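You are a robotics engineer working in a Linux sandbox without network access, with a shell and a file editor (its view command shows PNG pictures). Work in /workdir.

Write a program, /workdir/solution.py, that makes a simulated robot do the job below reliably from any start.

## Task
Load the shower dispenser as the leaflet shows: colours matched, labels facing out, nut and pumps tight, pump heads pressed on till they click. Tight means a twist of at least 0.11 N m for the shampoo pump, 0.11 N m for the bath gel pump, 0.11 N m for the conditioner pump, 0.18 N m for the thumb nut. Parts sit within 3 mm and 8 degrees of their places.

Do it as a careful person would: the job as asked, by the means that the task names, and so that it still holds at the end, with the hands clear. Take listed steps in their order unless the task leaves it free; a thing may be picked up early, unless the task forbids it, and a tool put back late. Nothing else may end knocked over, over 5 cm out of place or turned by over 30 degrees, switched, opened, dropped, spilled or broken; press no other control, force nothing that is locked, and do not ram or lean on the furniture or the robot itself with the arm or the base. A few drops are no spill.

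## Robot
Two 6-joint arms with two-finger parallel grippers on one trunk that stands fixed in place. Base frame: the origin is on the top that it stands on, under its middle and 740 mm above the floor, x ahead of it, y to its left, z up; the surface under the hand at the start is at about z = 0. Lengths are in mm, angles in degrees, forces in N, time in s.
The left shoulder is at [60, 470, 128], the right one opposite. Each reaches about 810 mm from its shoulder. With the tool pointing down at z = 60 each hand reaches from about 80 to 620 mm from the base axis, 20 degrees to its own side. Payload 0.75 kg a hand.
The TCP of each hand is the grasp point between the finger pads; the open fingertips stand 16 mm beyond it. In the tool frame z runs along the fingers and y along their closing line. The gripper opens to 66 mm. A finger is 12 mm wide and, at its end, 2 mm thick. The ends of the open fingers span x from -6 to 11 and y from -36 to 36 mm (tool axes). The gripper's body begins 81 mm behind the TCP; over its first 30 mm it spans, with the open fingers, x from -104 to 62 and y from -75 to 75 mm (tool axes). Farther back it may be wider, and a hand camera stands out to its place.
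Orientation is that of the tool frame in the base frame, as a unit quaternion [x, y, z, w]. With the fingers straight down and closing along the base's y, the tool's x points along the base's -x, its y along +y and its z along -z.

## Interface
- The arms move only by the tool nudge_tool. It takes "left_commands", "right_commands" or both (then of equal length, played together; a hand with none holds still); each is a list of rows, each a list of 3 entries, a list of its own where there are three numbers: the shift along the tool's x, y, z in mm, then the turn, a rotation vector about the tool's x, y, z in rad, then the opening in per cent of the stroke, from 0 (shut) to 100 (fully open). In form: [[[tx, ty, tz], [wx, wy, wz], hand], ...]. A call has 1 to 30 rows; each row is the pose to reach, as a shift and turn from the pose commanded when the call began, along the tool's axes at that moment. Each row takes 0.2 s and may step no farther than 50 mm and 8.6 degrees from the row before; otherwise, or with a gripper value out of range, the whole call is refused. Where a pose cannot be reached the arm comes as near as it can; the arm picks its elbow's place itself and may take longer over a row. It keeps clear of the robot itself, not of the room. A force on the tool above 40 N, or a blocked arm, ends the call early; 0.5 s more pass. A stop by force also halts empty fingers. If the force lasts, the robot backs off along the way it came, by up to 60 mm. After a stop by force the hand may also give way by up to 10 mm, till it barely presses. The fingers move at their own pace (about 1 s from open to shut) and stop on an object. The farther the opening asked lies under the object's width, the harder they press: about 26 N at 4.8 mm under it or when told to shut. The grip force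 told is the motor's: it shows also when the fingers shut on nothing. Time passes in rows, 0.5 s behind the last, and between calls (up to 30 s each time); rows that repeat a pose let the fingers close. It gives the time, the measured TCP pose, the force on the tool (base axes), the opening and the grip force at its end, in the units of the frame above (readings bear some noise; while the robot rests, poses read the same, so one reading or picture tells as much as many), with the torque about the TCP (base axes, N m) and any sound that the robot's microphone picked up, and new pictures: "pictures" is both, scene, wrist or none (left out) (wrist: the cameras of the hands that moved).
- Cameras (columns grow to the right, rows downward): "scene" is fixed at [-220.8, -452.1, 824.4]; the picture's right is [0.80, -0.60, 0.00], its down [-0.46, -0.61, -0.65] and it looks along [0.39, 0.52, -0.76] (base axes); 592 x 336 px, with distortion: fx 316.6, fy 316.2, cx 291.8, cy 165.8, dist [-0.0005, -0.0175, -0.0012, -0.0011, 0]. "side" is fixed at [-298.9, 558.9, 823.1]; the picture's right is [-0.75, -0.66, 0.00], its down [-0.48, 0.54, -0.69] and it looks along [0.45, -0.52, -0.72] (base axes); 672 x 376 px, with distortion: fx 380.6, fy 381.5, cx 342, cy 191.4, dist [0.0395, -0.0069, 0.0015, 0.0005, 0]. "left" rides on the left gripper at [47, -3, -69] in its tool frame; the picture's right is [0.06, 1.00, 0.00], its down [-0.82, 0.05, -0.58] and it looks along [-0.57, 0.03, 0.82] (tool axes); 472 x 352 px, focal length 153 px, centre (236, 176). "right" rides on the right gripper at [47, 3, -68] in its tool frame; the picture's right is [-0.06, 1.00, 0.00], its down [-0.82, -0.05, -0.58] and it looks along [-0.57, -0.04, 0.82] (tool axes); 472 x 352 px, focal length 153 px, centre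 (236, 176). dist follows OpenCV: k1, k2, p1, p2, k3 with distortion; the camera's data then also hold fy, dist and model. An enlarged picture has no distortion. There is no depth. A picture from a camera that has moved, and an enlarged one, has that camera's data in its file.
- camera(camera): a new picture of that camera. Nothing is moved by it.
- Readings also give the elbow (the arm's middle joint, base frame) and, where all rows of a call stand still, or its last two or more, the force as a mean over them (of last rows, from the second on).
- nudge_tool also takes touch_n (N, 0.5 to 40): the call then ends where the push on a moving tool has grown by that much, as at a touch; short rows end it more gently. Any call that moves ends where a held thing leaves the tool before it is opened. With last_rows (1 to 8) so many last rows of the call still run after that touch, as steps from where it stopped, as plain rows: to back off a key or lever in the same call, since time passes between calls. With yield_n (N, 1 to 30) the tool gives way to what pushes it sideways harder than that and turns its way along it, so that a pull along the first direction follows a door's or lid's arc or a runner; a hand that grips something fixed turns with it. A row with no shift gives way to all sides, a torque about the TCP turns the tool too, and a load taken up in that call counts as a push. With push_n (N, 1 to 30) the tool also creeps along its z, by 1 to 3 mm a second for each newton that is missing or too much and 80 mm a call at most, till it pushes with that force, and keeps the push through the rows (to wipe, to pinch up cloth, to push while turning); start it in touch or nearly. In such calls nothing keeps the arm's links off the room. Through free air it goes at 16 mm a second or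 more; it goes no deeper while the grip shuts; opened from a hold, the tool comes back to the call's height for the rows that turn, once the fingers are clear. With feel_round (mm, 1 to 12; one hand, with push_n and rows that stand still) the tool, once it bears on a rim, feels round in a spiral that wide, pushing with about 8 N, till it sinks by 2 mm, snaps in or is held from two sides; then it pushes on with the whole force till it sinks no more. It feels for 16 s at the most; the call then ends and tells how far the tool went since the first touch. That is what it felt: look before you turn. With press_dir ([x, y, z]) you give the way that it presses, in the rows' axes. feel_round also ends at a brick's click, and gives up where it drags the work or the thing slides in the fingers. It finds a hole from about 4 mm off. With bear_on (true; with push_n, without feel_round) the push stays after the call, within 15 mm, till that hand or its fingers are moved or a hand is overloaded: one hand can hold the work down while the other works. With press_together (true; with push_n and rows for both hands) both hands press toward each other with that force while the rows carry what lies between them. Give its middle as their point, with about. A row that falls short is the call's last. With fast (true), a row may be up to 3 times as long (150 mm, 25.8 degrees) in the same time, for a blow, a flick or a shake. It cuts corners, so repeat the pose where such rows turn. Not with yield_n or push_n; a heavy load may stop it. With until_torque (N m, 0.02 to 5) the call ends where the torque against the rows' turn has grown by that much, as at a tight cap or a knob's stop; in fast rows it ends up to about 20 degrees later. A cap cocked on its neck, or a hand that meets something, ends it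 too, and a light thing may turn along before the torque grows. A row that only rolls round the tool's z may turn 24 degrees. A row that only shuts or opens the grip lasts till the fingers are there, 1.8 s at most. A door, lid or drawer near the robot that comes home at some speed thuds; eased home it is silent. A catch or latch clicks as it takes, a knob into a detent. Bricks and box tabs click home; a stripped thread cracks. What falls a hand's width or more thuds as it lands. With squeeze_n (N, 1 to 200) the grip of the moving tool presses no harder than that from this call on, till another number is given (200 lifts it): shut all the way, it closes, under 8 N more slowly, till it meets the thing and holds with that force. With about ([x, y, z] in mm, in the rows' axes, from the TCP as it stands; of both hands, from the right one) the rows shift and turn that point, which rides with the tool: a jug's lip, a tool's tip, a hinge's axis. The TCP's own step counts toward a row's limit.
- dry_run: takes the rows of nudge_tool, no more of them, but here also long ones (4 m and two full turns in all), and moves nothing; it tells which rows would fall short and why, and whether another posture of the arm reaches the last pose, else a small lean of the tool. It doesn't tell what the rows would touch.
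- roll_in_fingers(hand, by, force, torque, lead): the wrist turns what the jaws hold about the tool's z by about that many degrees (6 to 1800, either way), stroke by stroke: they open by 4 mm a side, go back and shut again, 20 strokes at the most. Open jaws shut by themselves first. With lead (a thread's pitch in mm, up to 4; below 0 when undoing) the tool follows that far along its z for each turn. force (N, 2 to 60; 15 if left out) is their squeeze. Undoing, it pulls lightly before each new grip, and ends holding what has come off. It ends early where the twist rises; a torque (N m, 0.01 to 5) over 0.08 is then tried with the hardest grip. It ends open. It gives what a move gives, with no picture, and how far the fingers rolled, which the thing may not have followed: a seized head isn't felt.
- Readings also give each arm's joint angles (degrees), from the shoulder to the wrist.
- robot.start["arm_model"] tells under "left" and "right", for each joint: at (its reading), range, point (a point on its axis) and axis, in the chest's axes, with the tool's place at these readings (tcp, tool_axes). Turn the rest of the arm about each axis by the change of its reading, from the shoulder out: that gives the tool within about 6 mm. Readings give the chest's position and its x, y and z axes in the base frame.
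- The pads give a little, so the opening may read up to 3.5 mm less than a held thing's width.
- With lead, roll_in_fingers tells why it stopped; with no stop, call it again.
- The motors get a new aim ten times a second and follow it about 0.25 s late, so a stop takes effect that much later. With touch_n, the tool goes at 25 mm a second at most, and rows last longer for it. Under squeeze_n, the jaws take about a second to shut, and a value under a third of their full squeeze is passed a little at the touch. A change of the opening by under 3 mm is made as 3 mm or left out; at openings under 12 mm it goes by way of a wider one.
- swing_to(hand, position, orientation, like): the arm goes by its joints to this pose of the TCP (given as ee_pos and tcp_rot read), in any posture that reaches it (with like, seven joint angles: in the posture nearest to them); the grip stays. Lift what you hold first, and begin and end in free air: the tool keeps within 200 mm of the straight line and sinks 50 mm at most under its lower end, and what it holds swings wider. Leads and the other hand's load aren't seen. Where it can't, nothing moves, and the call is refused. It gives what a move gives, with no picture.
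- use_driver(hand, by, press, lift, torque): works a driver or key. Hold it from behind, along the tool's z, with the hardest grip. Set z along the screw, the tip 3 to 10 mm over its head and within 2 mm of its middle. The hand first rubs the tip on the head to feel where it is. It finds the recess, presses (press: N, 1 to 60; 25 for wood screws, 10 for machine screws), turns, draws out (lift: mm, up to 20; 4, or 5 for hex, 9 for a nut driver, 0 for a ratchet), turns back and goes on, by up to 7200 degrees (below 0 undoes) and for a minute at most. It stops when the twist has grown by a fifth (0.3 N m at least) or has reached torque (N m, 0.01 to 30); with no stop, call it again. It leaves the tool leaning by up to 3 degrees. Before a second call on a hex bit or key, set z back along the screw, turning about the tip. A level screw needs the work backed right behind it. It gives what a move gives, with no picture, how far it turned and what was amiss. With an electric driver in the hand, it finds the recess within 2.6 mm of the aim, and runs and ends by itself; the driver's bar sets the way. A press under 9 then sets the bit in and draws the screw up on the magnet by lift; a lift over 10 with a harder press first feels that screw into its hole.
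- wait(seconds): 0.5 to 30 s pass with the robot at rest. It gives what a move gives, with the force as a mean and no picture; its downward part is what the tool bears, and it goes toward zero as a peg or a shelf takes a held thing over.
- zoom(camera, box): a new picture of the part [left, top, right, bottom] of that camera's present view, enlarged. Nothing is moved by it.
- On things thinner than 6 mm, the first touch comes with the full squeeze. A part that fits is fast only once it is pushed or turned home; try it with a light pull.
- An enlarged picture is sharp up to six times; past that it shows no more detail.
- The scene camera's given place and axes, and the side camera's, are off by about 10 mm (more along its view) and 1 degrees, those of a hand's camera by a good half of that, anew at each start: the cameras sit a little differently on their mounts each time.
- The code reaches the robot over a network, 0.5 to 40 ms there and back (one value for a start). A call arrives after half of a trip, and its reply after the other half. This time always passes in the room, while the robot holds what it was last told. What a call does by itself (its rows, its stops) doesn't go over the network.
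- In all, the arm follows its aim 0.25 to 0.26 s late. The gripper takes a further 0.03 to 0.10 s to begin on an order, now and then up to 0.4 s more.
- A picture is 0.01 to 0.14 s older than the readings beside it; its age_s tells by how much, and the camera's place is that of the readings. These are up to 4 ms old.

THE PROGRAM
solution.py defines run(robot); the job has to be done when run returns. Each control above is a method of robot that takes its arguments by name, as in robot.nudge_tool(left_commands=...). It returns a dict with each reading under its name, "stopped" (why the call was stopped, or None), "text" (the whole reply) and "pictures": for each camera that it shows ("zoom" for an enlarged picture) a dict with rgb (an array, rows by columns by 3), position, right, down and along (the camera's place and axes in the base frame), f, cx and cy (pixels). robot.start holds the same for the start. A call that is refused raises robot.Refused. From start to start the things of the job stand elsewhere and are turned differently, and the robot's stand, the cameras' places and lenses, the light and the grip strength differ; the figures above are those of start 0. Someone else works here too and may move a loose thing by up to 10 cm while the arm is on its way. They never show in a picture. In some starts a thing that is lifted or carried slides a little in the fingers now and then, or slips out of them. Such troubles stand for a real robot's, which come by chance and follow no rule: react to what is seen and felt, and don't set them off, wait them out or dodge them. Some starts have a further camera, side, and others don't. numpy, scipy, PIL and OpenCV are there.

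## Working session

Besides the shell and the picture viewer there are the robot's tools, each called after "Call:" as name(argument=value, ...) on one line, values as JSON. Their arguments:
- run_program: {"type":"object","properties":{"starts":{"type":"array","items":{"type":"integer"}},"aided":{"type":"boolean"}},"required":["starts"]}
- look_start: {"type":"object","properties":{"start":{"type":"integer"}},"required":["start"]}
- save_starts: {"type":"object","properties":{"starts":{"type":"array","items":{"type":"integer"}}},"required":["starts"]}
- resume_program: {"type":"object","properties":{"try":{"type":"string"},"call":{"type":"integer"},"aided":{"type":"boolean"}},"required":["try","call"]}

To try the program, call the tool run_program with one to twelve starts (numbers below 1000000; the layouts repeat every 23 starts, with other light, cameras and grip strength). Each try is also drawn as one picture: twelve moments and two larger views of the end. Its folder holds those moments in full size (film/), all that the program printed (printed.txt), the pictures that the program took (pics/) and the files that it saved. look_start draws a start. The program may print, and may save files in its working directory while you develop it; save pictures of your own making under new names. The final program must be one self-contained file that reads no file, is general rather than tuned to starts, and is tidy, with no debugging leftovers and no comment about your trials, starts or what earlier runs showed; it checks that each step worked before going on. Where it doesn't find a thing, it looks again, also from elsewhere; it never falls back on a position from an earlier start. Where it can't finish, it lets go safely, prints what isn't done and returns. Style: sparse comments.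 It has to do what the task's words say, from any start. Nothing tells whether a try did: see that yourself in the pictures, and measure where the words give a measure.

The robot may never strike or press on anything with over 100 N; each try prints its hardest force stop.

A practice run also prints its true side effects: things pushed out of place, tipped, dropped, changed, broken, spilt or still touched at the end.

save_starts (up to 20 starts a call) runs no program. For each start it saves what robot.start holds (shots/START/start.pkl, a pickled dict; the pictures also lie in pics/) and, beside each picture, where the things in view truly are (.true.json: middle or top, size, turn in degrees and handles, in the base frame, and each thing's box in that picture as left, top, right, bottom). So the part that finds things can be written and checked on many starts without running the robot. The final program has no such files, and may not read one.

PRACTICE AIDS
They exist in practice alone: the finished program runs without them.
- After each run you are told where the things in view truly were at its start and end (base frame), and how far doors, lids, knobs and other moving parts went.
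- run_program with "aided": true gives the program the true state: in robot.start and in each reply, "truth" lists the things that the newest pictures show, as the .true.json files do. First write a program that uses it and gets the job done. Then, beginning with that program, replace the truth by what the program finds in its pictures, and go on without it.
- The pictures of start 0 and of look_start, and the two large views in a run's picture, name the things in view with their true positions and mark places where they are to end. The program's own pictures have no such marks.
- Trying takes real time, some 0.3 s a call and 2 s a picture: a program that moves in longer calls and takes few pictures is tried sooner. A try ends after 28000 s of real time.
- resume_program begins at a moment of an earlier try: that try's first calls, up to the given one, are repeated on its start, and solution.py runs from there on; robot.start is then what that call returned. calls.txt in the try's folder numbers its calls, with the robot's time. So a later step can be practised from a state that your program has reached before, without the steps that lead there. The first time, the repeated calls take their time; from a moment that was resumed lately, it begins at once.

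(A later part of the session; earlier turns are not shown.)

```bash
cd /workdir; python -c "
import cv2
im=cv2.imread('runs/019_start4/film.png'); cv2.imwrite('tmp/a.png',im[600:])"; grep -E 'turn|back' runs/019_start4/log.txt | sed 's/   */ /g' | cut -c1-165 | tail -22
```

```text
 404 537.0 turn q6 -90.7 tq 0.02 F [1.0, 1.4, 5.4] op 29.7 23.2 d [ 1.9 0.6 -0.9] s [-0.21 -0.49 -0.39 -0.11 0.18 -0.7 ] ([23.0, 161.0], -53.0, 1)
 405 538.5 turn q6 -30.6 tq 0.07 F [-0.1, 0.0, 2.3] op 29.7 23.9 d [ 1.7 0.3 -1.2] s [-0.1 -0.48 -0.35 -0.28 0.2 -0.56] ([22.0, 161.0], -113.0, 1)
 406 539.9 turn q6 29.4 tq 0.05 F [0.8, 0.8, 4.1] op 29.7 23.9 d [ 2.3 -0.2 -1.8] s [-0.18 -0.45 -0.26 -0.32 0.18 -0.57] ([22.0, 161.0], -173.0, 2)
 407 541.4 turn q6 89.6 tq 0.08 F [1.2, 3.7, 5.6] op 29.7 23.8 d [ 1.7 -0.5 -2.8] s [-0.2 -0.47 -0.03 -0.15 0.02 -0.37] ([21.0, 160.0], 127.0, 1)
 408 542.9 turn q6 149.4 tq 0.05 F [0.1, -2.6, 2.4] op 29.7 23.9 d [ 1. -0.6 -2.8] s [-0.16 -0.46 -0.05 -0.03 0.12 -0.57] ([21.0, 159.0], 67.0, 1)
 413 548.6 back q6 -149.4 tq 0.0 F [-0.6, -3.0, -0.2] op 37.8 0.1 d [-0. -0.4 -2.7] s [-0. -0.31 0.13 -0.04 -0.1 0.63] ([21.0, 159.0], 67.0, 0)
 416 552.0 turn q6 -90.4 tq 0.07 F [-1.1, -4.8, 2.0] op 29.7 24.6 d [ 1.2 0.3 -3.1] s [-0.03 -0.5 -0.34 -0.29 0.26 -0.38] ([20.0, 158.0], 7.0, 1)
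 417 553.5 turn q6 -30.4 tq 0.01 F [1.5, 1.6, 6.5] op 29.7 24.3 d [ 1.4 0.8 -3.5] s [-0.06 -0.46 -0.31 -0.23 0.08 -0.42] ([19.0, 158.0], -53.0, 1)
 418 554.8 turn q6 29.4 tq -0.03 F [0.5, -3.4, 1.5] op 29.7 23.7 d [ 1.9 0.3 -4. ] s [-0.12 -0.42 -0.25 -0.32 0.09 -0.59] ([19.0, 158.0], -113.0, 2)
 419 556.7 turn q6 90.0 tq 0.03 F [1.5, 0.9, 2.7] op 29.7 24.5 d [ 0.8 -0.5 -4.5] s [-0.06 -0.4 -0.19 -0.17 0.32 -0.04] ([19.0, 157.0], -173.0, 1)
 420 558.7 turn q6 148.3 tq 0.22 F [-0.4, -2.7, 0.3] op 29.7 24.0 d [ 0.4 -0.2 -5. ] s [-0.04 -0.38 -0.13 -0.08 0.17 -1.7 ] ([18.0, 157.0], 128.0, 0)
 425 564.4 back q6 -149.5 tq -0.03 F [-1.3, -4.0, -0.3] op 37.8 0.0 d [ 0.5 0.2 -5.3] s [-0.06 -0.24 -0.04 -0.03 -0.06 0.51] ([18.0, 156.0], 128.0, 0)
 428 567.0 turn q6 -143.8 tq -0.15 F [0.8, 0.1, -0.2] op 29.1 24.6 d [ 2.5 0.8 -5.1] s [0. 0. 0. 0. 0. 0.] ([18.0, 156.0], 130.0, 1)
 434 570.8 back q6 -149.8 tq -0.02 F [0.4, 1.1, 0.3] op 38.1 0.0 d [ 0. 0.5 -5.4] s [-0. -0.27 0.01 0.03 -0.18 0.2 ] ([18.0, 156.0], 130.0, 0)
 437 573.4 turn q6 -143.1 tq 0.01 F [1.0, 1.0, 1.5] op 28.8 23.8 d [ 2.5 1.2 -5.3] s [0. 0. 0. 0. 0. 0.] ([18.0, 157.0], 132.0, 1)
 443 577.3 back q6 -149.7 tq 0.0 F [-0.7, -2.3, -1.9] op 37.8 0.0 d [ 0.2 0.4 -5.5] s [-0.01 -0.23 -0.02 -0.02 -0.11 0.31] ([18.0, 156.0], 132.0, 0)
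 446 581.4 turn q6 -90.4 tq 0.05 F [-0.9, -4.8, 3.2] op 30.0 24.1 d [ 1.4 0.1 -6. ] s [-0.1 -0.44 -0.44 -0.23 0.45 -0.4 ] ([18.0, 156.0], 72.0, 1)
 447 582.9 turn q6 -30.7 tq 0.04 F [0.0, -2.0, 5.4] op 30.0 24.0 d [ 1.1 0.9 -6.3] s [-0.01 -0.42 -0.41 -0.23 0.22 -0.68] ([17.0, 156.0], 12.0, 2)
 448 584.2 turn q6 29.3 tq 0.09 F [0.0, -0.4, 2.7] op 29.7 23.6 d [ 0.9 0.2 -7.1] s [ 0.01 -0.39 -0.28 -0.28 0.25 -0.7 ] ([17.0, 156.0], -49.0, 1)
 449 585.7 turn q6 89.6 tq 0.07 F [0.1, -0.6, 2.9] op 29.7 23.8 d [ 0.4 -0. -7.3] s [-0.03 -0.39 -0.24 -0.08 0.28 -0.39] ([17.0, 155.0], -110.0, 1)
 450 586.8 turn q6 103.5 tq -0.14 F [-2.2, -3.3, -0.2] op 29.4 23.9 d [-1.9 0. -7.3] s [0. 0. 0. 0. 0. 0.] ([16.0, 155.0], -121.0, 1)
 455 590.7 back q6 0.4 tq -0.02 F [-0.7, -3.2, -0.2] op 38.1 0.1 d [-0.6 0. -7.5] s [ 0.04 -0.28 0.04 0.07 -0.04 0.43] ([16.0, 154.0], -123.0, 0)
```

View /workdir/tmp/a.png

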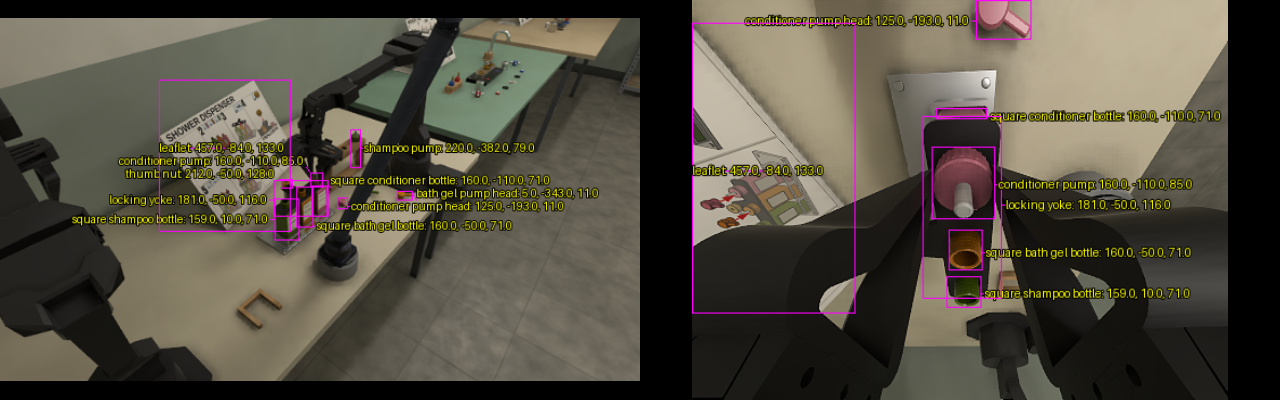

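```bash
cd /workdir; wc -l src/*.py; cat src/job.py
```

```text
  259 src/arm.py
  103 src/calib.py
  225 src/cell.py
  103 src/dev.py
   10 src/devlog.py
   41 src/devvis.py
   65 src/find.py
   94 src/geo.py
  426 src/job.py
   35 src/kin.py
   98 src/shapes.py
  328 src/vis.py
 1787 total
from cell import *


# ---------------------------------------------------------------- the job

def fitting(mouth, rest, stages, side, angle, pitch=None, grip=None, twist=None):
    """Heights over the seat where a part meets its mate and where it comes to rest; stops over the mouth; the aim's tolerance."""
    return SimpleNamespace(**locals())


FITTINGS = {
    'bottle': fitting(26.8, 0, (30, 8, 3), 0.9, 1.0),
    'yoke': fitting(20.5, 0, (28, 8, 3), 0.55, 0.4),
    'nut': fitting(10.5, 5.7, (28, 10, 3), 0.7, 1.0, pitch=1, grip=21.0, twist=0.18),
    'pump': fitting(14.3, 9.5, (122, 110, 30, 10, 3), 0.7, 1.0, pitch=3, grip=19.0, twist=0.11),
    'head': fitting(12.2, 4.5, (30, 10, 3), 0.55, 1.0),
}
MATES = {'pump': 'bottle', 'head': 'pump'}
AFFORDABLE = 30


def upright(T, z):
    return pose([*T[:2, 3], z], rz(heading(T)))


def lift(part, T):
    """How far a part at this pose must rise to be clear."""
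    return RACK_TOP + 2 if part.sort == 'pump' and lean(T) < 45 else 40


class Job(Cell):
    def mate(self, part):
        return self.parts.get((MATES.get(part.sort), part.tint))

    def seat(self, part):
        """Where the part belongs, in the base's frame."""
        if part.sort == 'bottle':
            return pose([0, self.pocket[part.tint], FLOOR])
        if part.sort == 'yoke':
            holes = np.array([(0, self.pocket[t]) for t in COLOURS] + [(STUD_X, 0)])
            pegs = np.array([apply(self.parts['bottle', t].fitted, [0, 0, NECK])[:2] for t in COLOURS] + [(STUD_X, 0)])
            A = np.vstack([[[1, 0, -y], [0, 1, x]] for x, y in holes])
            x, y, turn = np.linalg.lstsq(A, (pegs - holes).ravel(), rcond=None)[0]
            return pose([x, y, FLOOR + SHOULDER], rz(turn))
        if part.sort == 'nut':
            return pose([STUD_X, 0, FLOOR + SHOULDER + 5])
        top = NECK if part.sort == 'pump' else STEM.points[:, 2].max()
        return pose(apply(self.mate(part).fitted, [0, 0, top - FITTINGS[part.sort].mouth]))

    def dispenser(self, *but):
        """The base and what is fitted on it."""
        return [self.base] + [t for p in self.things(*but) if getattr(p, 'fitted', None) is not None for t in p.pieces()]

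    # ------------------------------------------------------------ planning

    def stance(self, arm, part, T, rise):
        """The cost of having the hand at this pose: nearness to obstacles and to the ends of its reach."""
        slack = min(arm.slack(T), arm.slack(shifted(T, rise * UP)))
        if slack < 0.5:
            return np.inf
        P = hand_points(round(part.kind.width + 10))
        gaps = np.minimum(self.gaps(apply(T, P), part), self.gaps(apply(shifted(T, 30 * UP), P), part))
        room = gaps[:-1].min()
        return (max(0, 14 - room) / 5) ** 2 + 20 * max(0, 2 - room) + max(0, -gaps[-1]) / 12 + 4 / (1 + slack) + (arm.ik(T)[5] / 1.6) ** 2

    def plan(self, part, start, goal, rise, turns):
        """The cheapest way from one pose of a part to another: its cost, arm, grasp and turn about the part's axis."""
        best, costs = (np.inf,), {}
        for arm, grasp in itertools.product(self.arms, part.kind.grasps):
            cost = ((180 - lean(grasp)) / 14) ** 2
            if cost < best[0]:
                cost += self.stance(arm, part, start @ grasp, lift(part, start))
            for turn in (pose(R=rz(rad(a))) for a in turns) if cost < best[0] else ():
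                key = arm.name, (np.round(turn @ grasp, 2) + 0.0).tobytes()
                if key not in costs:
                    costs[key] = self.stance(arm, part, goal @ turn @ grasp, rise)
                if cost + costs[key] < best[0]:
                    best = cost + costs[key], arm, grasp, turn
        return best

    def plan_to_seat(self, part, start):
        fitting = FITTINGS[part.sort]
        return self.plan(part, start, self.calib.base @ self.seat(part), fitting.mouth + fitting.stages[0], part.kind.turns)

    def relay(self, part):
        """Set a part down on a free spot from which it can go to its seat."""
        spots = [pose([x, y, 0]) for x in range(20, 301, 40) for y in range(-320, 321, 40)]
        around = np.vstack([ring(norm(part.shape.points[:, :2], axis=1).max() + 25, 3), [0, 0, 3]])
        spots = [T for T in spots if self.gaps(apply(T, around), part).min() > 8]
        spots.sort(key=lambda T: norm((T - part.T)[:2, 3]) + 2 * norm((T - self.calib.base)[:2, 3]))
        for spot, yaw in itertools.product(spots[:24:2], rad([0, 45, -45, 90, -90])):
            spot = pose(spot[:3, 3], rz(heading(self.calib.base) + yaw))
            way = self.plan(part, part.T, spot, 40, part.kind.turns)
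            if way[0] < AFFORDABLE and self.plan_to_seat(part, spot)[0] < AFFORDABLE:
                self.take(way[1], part, way[2])
                return self.set_down(way[1], spot @ way[3])
        raise Trouble(f'no hand can bring the {part.name} to its place')

    # ------------------------------------------------------------ picking up

    def inspect(self, part):
        """Look at a loose part from above."""
        arm, yoke = self.nearest(part.T[:3, 3]), part.sort == 'yoke'
        top = apply(part.T, [0, 0, part.shape.points[:, 2].max()])
        self.visit(arm, top, (260 if yoke else 190) * UP)
        self.look(arm, part, spread(6, 5, 7, 5) if yoke else spread(6, 0.5, 0.2, 10), rough=True)
        pic = self.look(arm, part, spread(2, 3, 3, 2) if yoke else spread(2, 0.5, 0.2, 2))
        if yoke:
            spots = np.stack(np.meshgrid(*(c + np.arange(-100, 100, 3.0) for c in part.T[:2, 3]), 14.0), -1).reshape(-1, 3)
            wood = in_view(pic, spots, self.things()) & (pic.sample(pic.mask('wood'), pic.project(spots)[None])[0] > 0.6)
            self.rest = [Patch(spots[wood, :2], 14)]
        if part.sort == 'bottle':
            self.find_label(arm, part)

    def label_signs(self, part, pics):
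        """For each face of a bottle: its pose, how much it looks like a label between coloured bands, and how well it was seen."""
        spots = np.array([[(-21, y, z) for y in (-12, -4, 4, 12) for z in zs] for zs in ((48, 65, 84), (30, 34, 97))]).reshape(-1, 3)
        faces, signs, seen = [part.T @ pose(R=rz(k * np.pi / 2)) for k in range(4)], np.zeros(4), np.zeros(4)
        for (k, T), pic in itertools.product(enumerate(faces), pics):
            P = apply(T, spots)
            way = pic.eye - P.mean(0)
            weight = -T[:3, 0] @ way / norm(way) ** 2 * 300
            free = in_view(pic, P, self.things(part)).reshape(2, -1)
            if weight > 0.2 and free.mean(1).min() > 0.6:
                label, band = np.average(pic.sample(pic.mask(part.tint), pic.project(P)[None]).reshape(2, -1), 1, free)
                signs[k], seen[k] = signs[k] + weight * (band - label), seen[k] + weight
        return faces, signs / (seen + 0.1), seen

    def find_label(self, arm, part):
        """Turn the bottle's frame to the face with the label."""
        pics = part.shots + [arm.snap()]
        for _ in range(4):
            faces, signs, seen = self.label_signs(part, pics)
            if np.sort(signs)[-1] > 0.2 + max(0, np.sort(signs)[-2]):
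                part.T = faces[signs.argmax()]
                return
            T = faces[np.argmin(seen - [0.1 * F[:3, 0] @ self.calib.base[:3, 0] for F in faces])]
            self.visit(arm, apply(T, [0, 0, 70]), 190 * UP - 130 * T[:3, 0])
            self.look(arm, part, spread(2, 0.5, 0.2, 2))
            pics.append(arm.snap(part.corners()))
        raise Lost(f'the label of the {part.name} is not to be seen')

    def take(self, arm, part, grasp):
        """Come down round the part, shut the fingers and lift it clear."""
        width, yoke = part.kind.width, part.sort == 'yoke'
        self.go(arm, shifted(part.T @ grasp, 40 * UP), width + 16)
        for rise in (40 if part.sort == 'bottle' else 28), 6:
            self.look(arm, part, spread(3, 2, 1.5, 2) if yoke else spread(3, 0.5, 0.2, 2))
            goal = shifted(part.T @ grasp, rise * UP)
            arm.must(arm.move(goal, 15))
            arm.settle(goal, side=1.5, height=2.5, angle=2, tries=3)
        self.look(arm, part, spread(1.5, 1.5, 1, 1) if yoke else spread(1.5, 0.5, 0.2, 1))
        goal = part.T @ grasp
        if yoke:
            arm.settle(shifted(goal, 6 * UP), side=0.8, height=2)
            arm.set_opening(width + 6)
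            goal = goal @ pose([0, 0, min(0, apply(goal, hand_points(round(width + 6)))[:, 2].min() - part.corners()[:, 2].min() + 1)])
        arm.must(arm.move(goal, 6))
        arm.settle(goal, (0, 0, part.kind.pad), side=0.7, height=0.8, tries=5)
        arm.set_opening(0)
        if abs(arm.opening - width + 1.5) > 4:
            raise Lost(f'the fingers missed the {part.name}')
        hold = inv(arm.T) @ part.T
        centring = gap(inv(grasp), hold) * [0, 1, 0, 1, 0, len(part.kind.turns) == 1]
        arm.held, arm.hold = part, motion(-centring, np.array([0, 0, part.kind.pad])) @ hold
        arm.hold[1, 3] -= apply(arm.hold @ grasp, [0, 0, part.kind.pad])[1]
        arm.must(arm.move(shifted(arm.T, lift(part, part.T) * UP), 15))
        self.look_in_hand(arm, [arm.snap(part.pieces(arm.T @ arm.hold)[0].corners(), 14)])

    def look_in_hand(self, arm, pics, others=()):
        """Measure how the held part sits in the fingers."""
        part, tool = arm.held, pics[0].tool
        axes = np.kron(np.eye(2), tool[:3, :3])
        pieces, pivot = part.pieces(tool @ arm.hold), apply(tool, [0, 0, part.kind.pad])
        fits = [fit(pieces, pics, axes @ np.diag(np.square([x, 1.0, z, rad(0.5), rad(tip), rad(0.6)])) @ axes.T, pivot, [pics[0].fingers, *others], rough)
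                for x, z, tip, rough in ((1, 1, 1, False), (3, 6, 7, True))]
        found = max(fits, key=lambda f: f.share + 0.06 * (f is fits[0]))
        if found.share < 0.45 or arm.opening < part.kind.width - 6:
            raise Lost(f'the {part.name} has slipped')
        arm.hold = inv(tool) @ found.move @ tool @ arm.hold

    # ------------------------------------------------------------ putting in place

    def home(self, arm):
        """Look at the held part and the dispenser together; gives the tool's pose with the part on its seat."""
        part, mate, group = arm.held, self.mate(arm.held), self.dispenser()
        mouth = apply(self.calib.base @ self.seat(part), FITTINGS[part.sort].mouth * UP)
        held = Thing(part.shape, arm.T @ arm.hold)
        pics = [arm.snap(np.vstack([t.corners() for t in group])), arm.snap(part.pieces(held.T)[0].corners())]
        if part.sort != 'yoke':
            pics.append(arm.snap(mouth + ring(26, 0, n=8)))
        self.look_in_hand(arm, pics[1:] if part.sort != 'yoke' else pics, [mate.at(arm.drift @ mate.T)] if part.sort == 'pump' else [])
        held.T = pics[0].tool @ arm.hold
        cov = 3 * self.calib.doubt(pics[0], mouth, base=True) + spread(1, 1.5, 0.4, 0.3)
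        found = fit([t.at(arm.drift @ t.T) for t in group], pics[::2], cov, mouth, [pics[0].fingers, held])
        if found.share < 0.45:
            raise Trouble(f'the place for the {part.name} is not to be made out')
        arm.drift = found.move @ arm.drift
        if mate:
            T, others = arm.drift @ mate.T, [t.at(arm.drift @ t.T) for t in self.dispenser(mate)]
            found = fit(mate.pieces(T), pics[2:], spread(0.4, 0.02, 0.02, 0.5), mouth, [pics[0].fingers, held] + others)
            if found.share > 0.6:
                mate.fitted = inv(arm.drift @ self.calib.base) @ found.move @ T
        return arm.drift @ self.calib.base @ self.seat(part) @ arm.turn @ inv(arm.hold)

    def line_up(self, arm, stages):
        """Bring the held part to just above its mouth; gives the tool's pose with the part on its seat."""
        fitting, home = FITTINGS[arm.held.sort], self.home(arm)
        for stage in stages + stages[-1:] * 3:
            rise, tip, last = (fitting.mouth + stage) * UP, arm.hold[:3, 3], stage == stages[-1]
            if abs(arm.miss(shifted(home, rise), tip)[2]) > 3:
                arm.must(arm.move(shifted(home, rise), 12))
            arm.settle(shifted(home, rise), tip, *((0.8 * fitting.side, 1.2, fitting.angle) if last else (1.2, 2.5, 2 * fitting.angle)))
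            home = self.home(arm)
            miss = arm.miss(shifted(home, rise), tip)
            if last and norm(miss[:2]) < fitting.side and deg(norm(miss[3:])) < 1.5 * fitting.angle:
                break
        return home

    def slide_in(self, arm, home):
        """Lower the held part through its mouth till it rests; False if it catches on the way."""
        fitting = FITTINGS[arm.held.sort]
        for rise in np.linspace(fitting.mouth, fitting.rest - 1.5, 3 + int((fitting.mouth - fitting.rest) / 9))[1:]:
            arm.must(arm.move(shifted(home, rise * UP), 4))
            height = -arm.miss(home, arm.hold[:3, 3])[2]
            self.note(arm.held, rise, height)
            if height > max(rise + 4.5, fitting.rest + 3):
                return False
        return True

    def bring(self, part):
        """Fetch a part and lower it onto its mate; gives the arm and the tool's pose with the part on its seat."""
        self.locate(part)
        self.inspect(part)
        if self.plan_to_seat(part, part.T)[0] > AFFORDABLE:
            self.relay(part)
            self.inspect(part)
        cost, *way = self.plan_to_seat(part, part.T)
        if cost > 2 * AFFORDABLE:
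            raise Trouble(f'no hand can bring the {part.name} to its place')
        (arm, grasp, arm.turn), fitting = way, FITTINGS[part.sort]
        self.take(arm, part, grasp)
        self.go(arm, shifted(self.calib.base @ self.seat(part) @ arm.turn @ inv(arm.hold), (fitting.mouth + fitting.stages[0]) * UP))
        arm.drift, arm.heard, stages = pose(), '', fitting.stages[1:]
        for _ in range(4):
            home = self.line_up(arm, stages)
            if self.slide_in(arm, home):
                return arm, home
            arm.must(arm.move(shifted(home, (fitting.mouth + 8) * UP), 6))
            stages = stages[-1:]
        raise Trouble(f'the {part.name} does not go in')

    def let_go(self, arm, rise=45):
        part = arm.held
        arm.rest_at(arm.T)
        arm.set_opening(part.kind.width + 8)
        part.T, part.shots, arm.held = arm.T @ arm.hold, [], None
        arm.must(arm.move(shifted(arm.T, rise * UP), 15))

    def set_down(self, arm, T):
        """Stand the held part at this pose on the table, or hang it in the rack."""
        part = arm.held
        self.go(arm, shifted(T @ inv(arm.hold), lift(part, T) * UP))
        self.look_in_hand(arm, [arm.snap(part.pieces(arm.T @ arm.hold)[0].corners(), 14)])
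        for rise in lift(part, T), 5:
            goal = shifted(T @ inv(arm.hold), rise * UP)
            arm.must(arm.move(goal, 12))
            arm.settle(goal, arm.hold[:3, 3], 1.0, 2.0, 1.5, 4)
        arm.move(shifted(goal, -7 * UP), 3)
        self.let_go(arm)
        part.T = T

    # ------------------------------------------------------------ checking

    def view(self, arm, part):
        """A close picture of a part on the dispenser, with its camera placed by the rest of the dispenser."""
        group, pivot = self.dispenser(part), apply(part.T, part.kind.shape.points.mean(0))
        pics = [arm.snap(np.vstack([t.corners() for t in group])), arm.snap(part.pieces()[0].corners(), 10)]
        found = fit(group, pics, 3 * self.calib.doubt(pics[0], pivot, base=True), pivot, [pics[0].fingers, part])
        arm.drift = found.move if found.share > 0.45 else pose()
        pics[1].T, pics[1].fingers.T = inv(arm.drift) @ pics[1].T, inv(arm.drift) @ pics[1].fingers.T
        return pics[1]

    def check(self, arm, part, rise=0.0):
        """Measure a part from above and from the front, and note it as fitted if it is on its seat."""
        seat = shifted(self.seat(part), rise * UP)
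        part.fitted, part.T = None, self.calib.base @ seat
        part.shots = [self.view(arm, part)]
        self.visit(arm, apply(part.T, [0, 0, part.kind.shape.points[:, 2].mean()]), self.calib.base[:3, :3] @ [-105, 0, 150])
        part.shots.append(self.view(arm, part))
        others = self.dispenser(part)
        found = fit(part.pieces(), part.shots, spread(1, 2, 1, 0.1 if len(part.kind.turns) > 1 else 2), None, others)
        part.T = found.move @ part.T
        fitted = inv(self.calib.base) @ part.T
        miss = gap(fitted, seat)
        self.note(part, found.share, miss[:3], deg(miss[3:]))
        if found.share < 0.45 or norm(miss[:2]) > 2.6 or abs(miss[2]) > 2.2 or deg(norm(miss[3:])) > 6:
            raise Lost(f'the {part.name} is not on its seat')
        if part.sort == 'bottle':
            _, signs, seen = self.label_signs(part, part.shots)
            self.note(part, signs, seen)
            if seen[0] and signs[0] < 0.05:
                raise Trouble(f'the label of the {part.name} does not face out')
        part.fitted = upright(fitted, seat[2, 3])

    # ------------------------------------------------------------ screwing and pressing

    def stroke_start(self, arm, part, grip, angle):
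        """Open, wind the wrist to the angle and take the part afresh."""
        arm.set_opening(part.kind.width + 8)
        arm.reset_aim()
        arm.must(arm.rest_at(grip) and arm.roll(angle))
        arm.set_opening(0)
        if abs(arm.opening - part.kind.width + 1) > 3:
            raise Lost(f'the fingers missed the {part.name}')

    def screw(self, part):
        """Turn a part that sits on its thread till it is tight."""
        thread = FITTINGS[part.sort]
        full = 360 * thread.rest / thread.pitch

        def grip(arm, frame=pose()):
            p = apply(frame @ self.calib.base @ self.seat(part), (thread.grip + thread.rest * max(0, 1 - part.turned / full)) * UP)
            return pose(p, frame[:3, :3] @ down(arm.bearing(p)))

        arm = min(self.arms, key=lambda a: self.stance(a, part, grip(a), 45) - 0.2 * (a is self.active))
        for rise in 45, 12:
            self.go(arm, shifted(grip(arm), rise * UP), part.kind.width + 10)
            self.view(arm, part)
        arm.settle(shifted(grip(arm, arm.drift), 12 * UP), side=1, height=2, tries=4)
        arm.must(arm.move(grip(arm, arm.drift), 6))
        arm.settle(grip(arm, arm.drift), side=0.6, angle=1)
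        stalls, jams = 0, 0
        while stalls < 3:
            if part.turned > full + 1200:
                raise Lost(f'the {part.name} does not take its thread')
            self.stroke_start(arm, part, grip(arm, arm.drift), -150)
            start = arm.rolled
            arm.rest_at(shifted(grip(arm, arm.drift), -(2 + thread.pitch / 2) * UP))
            went = arm.roll(150, 20, until_torque=0.13)
            progress = arm.rolled - start
            part.turned += progress * (progress > 20)
            stalls = 0 if went else stalls + 1 if progress < 20 else 1
            self.note(part, progress, part.turned)
            if went:
                arm.rest_at(grip(arm, arm.drift))
            elif stalls == 3 and part.turned < 0.95 * full and jams < 3:
                self.stroke_start(arm, part, grip(arm, arm.drift), 0)
                arm.roll(-60, 10)
                part.turned, stalls, jams = part.turned + arm.rolled, 0, jams + 1
        self.stroke_start(arm, part, grip(arm, arm.drift), 0)
        twists = [0.0]
        for angle in range(3, 31, 3):
            arm.roll(angle)
            twists.append(arm.twist)
            self.note(part, angle)
            if np.mean(twists[-2:]) > 1.5 * thread.twist + 0.1:
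                break
        arm.set_opening(part.kind.width + 8)
        arm.must(arm.move(shifted(arm.T, 45 * UP), 15))
        if max(np.convolve(twists, [0.5, 0.5])) < thread.twist + 0.06:
            raise Trouble(f'the {part.name} is not tight')
        return arm

    def press(self, arm, home):
        """Push the held head down, harder and harder, till it clicks."""
        q, tip = arm.ik(shifted(home, UP)), arm.hold[:3, 3]
        for force in range(3, 28, 3):
            clicked = 'snap' in arm.heard
            arm.send([arm.lean_on(q, -force * UP, tip)] * 2)
            self.note(arm.held, force, -arm.miss(home, tip)[2])
            if clicked:
                break
        return 'snap' in arm.heard

    # ------------------------------------------------------------ the steps

    def load(self, part):
        fitting = FITTINGS[part.sort]
        if part.fitted is None:
            arm, home = self.bring(part)
            clicked = part.sort != 'head' or self.press(arm, home)
            self.let_go(arm, 70 if part.sort in ('bottle', 'yoke') else 45)
            if not clicked:
                raise Trouble(f'the {part.name} did not click')
            part.turned = 0.0
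            self.check(arm, part, fitting.rest if fitting.pitch else 0)
        if fitting.pitch:
            self.check(self.screw(part), part)

    def recover(self, part, trouble):
        """Get the hand free after a mishap."""
        arm = self.active
        if arm is None:
            return
        if arm.held and arm.set_opening(0) is not None and arm.opening > part.kind.width - 6:
            arm.move(shifted(arm.T, 40 * UP), 15)
            return self.set_down(arm, part.T)
        if arm.held:
            part.T = upright(arm.T @ arm.hold, 0)
        arm.held = None
        arm.set_opening(max(arm.opening, part.kind.width + 8))
        arm.move(arm.raised(arm.T, arm.T[2, 3] + 45), 15)
        if isinstance(trouble, Lost):
            part.lose()

    def do(self, part):
        for _ in range(6):
            try:
                return self.load(part)
            except Trouble as trouble:
                print(f'{trouble}; trying again')
                self.recover(part, trouble)
        raise Trouble(f'the {part.name} could not be fitted')

    def steps(self):
        """The parts in the leaflet's order; of a kind, the one that goes farthest first."""
        order = []
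        for sort in FITTINGS:
            parts = [p for p in self.parts.values() if p.sort == sort]
            arm = self.nearest(np.mean([p.T[:3, 3] for p in parts if p.T is not None] or [np.zeros(3)], 0))
            order += sorted(parts, key=lambda p: -norm(apply(self.calib.base, [0, self.pocket.get(p.tint, 0), 0]) - arm.shoulder))
        return order

    def note(self, *a):
        pass
```

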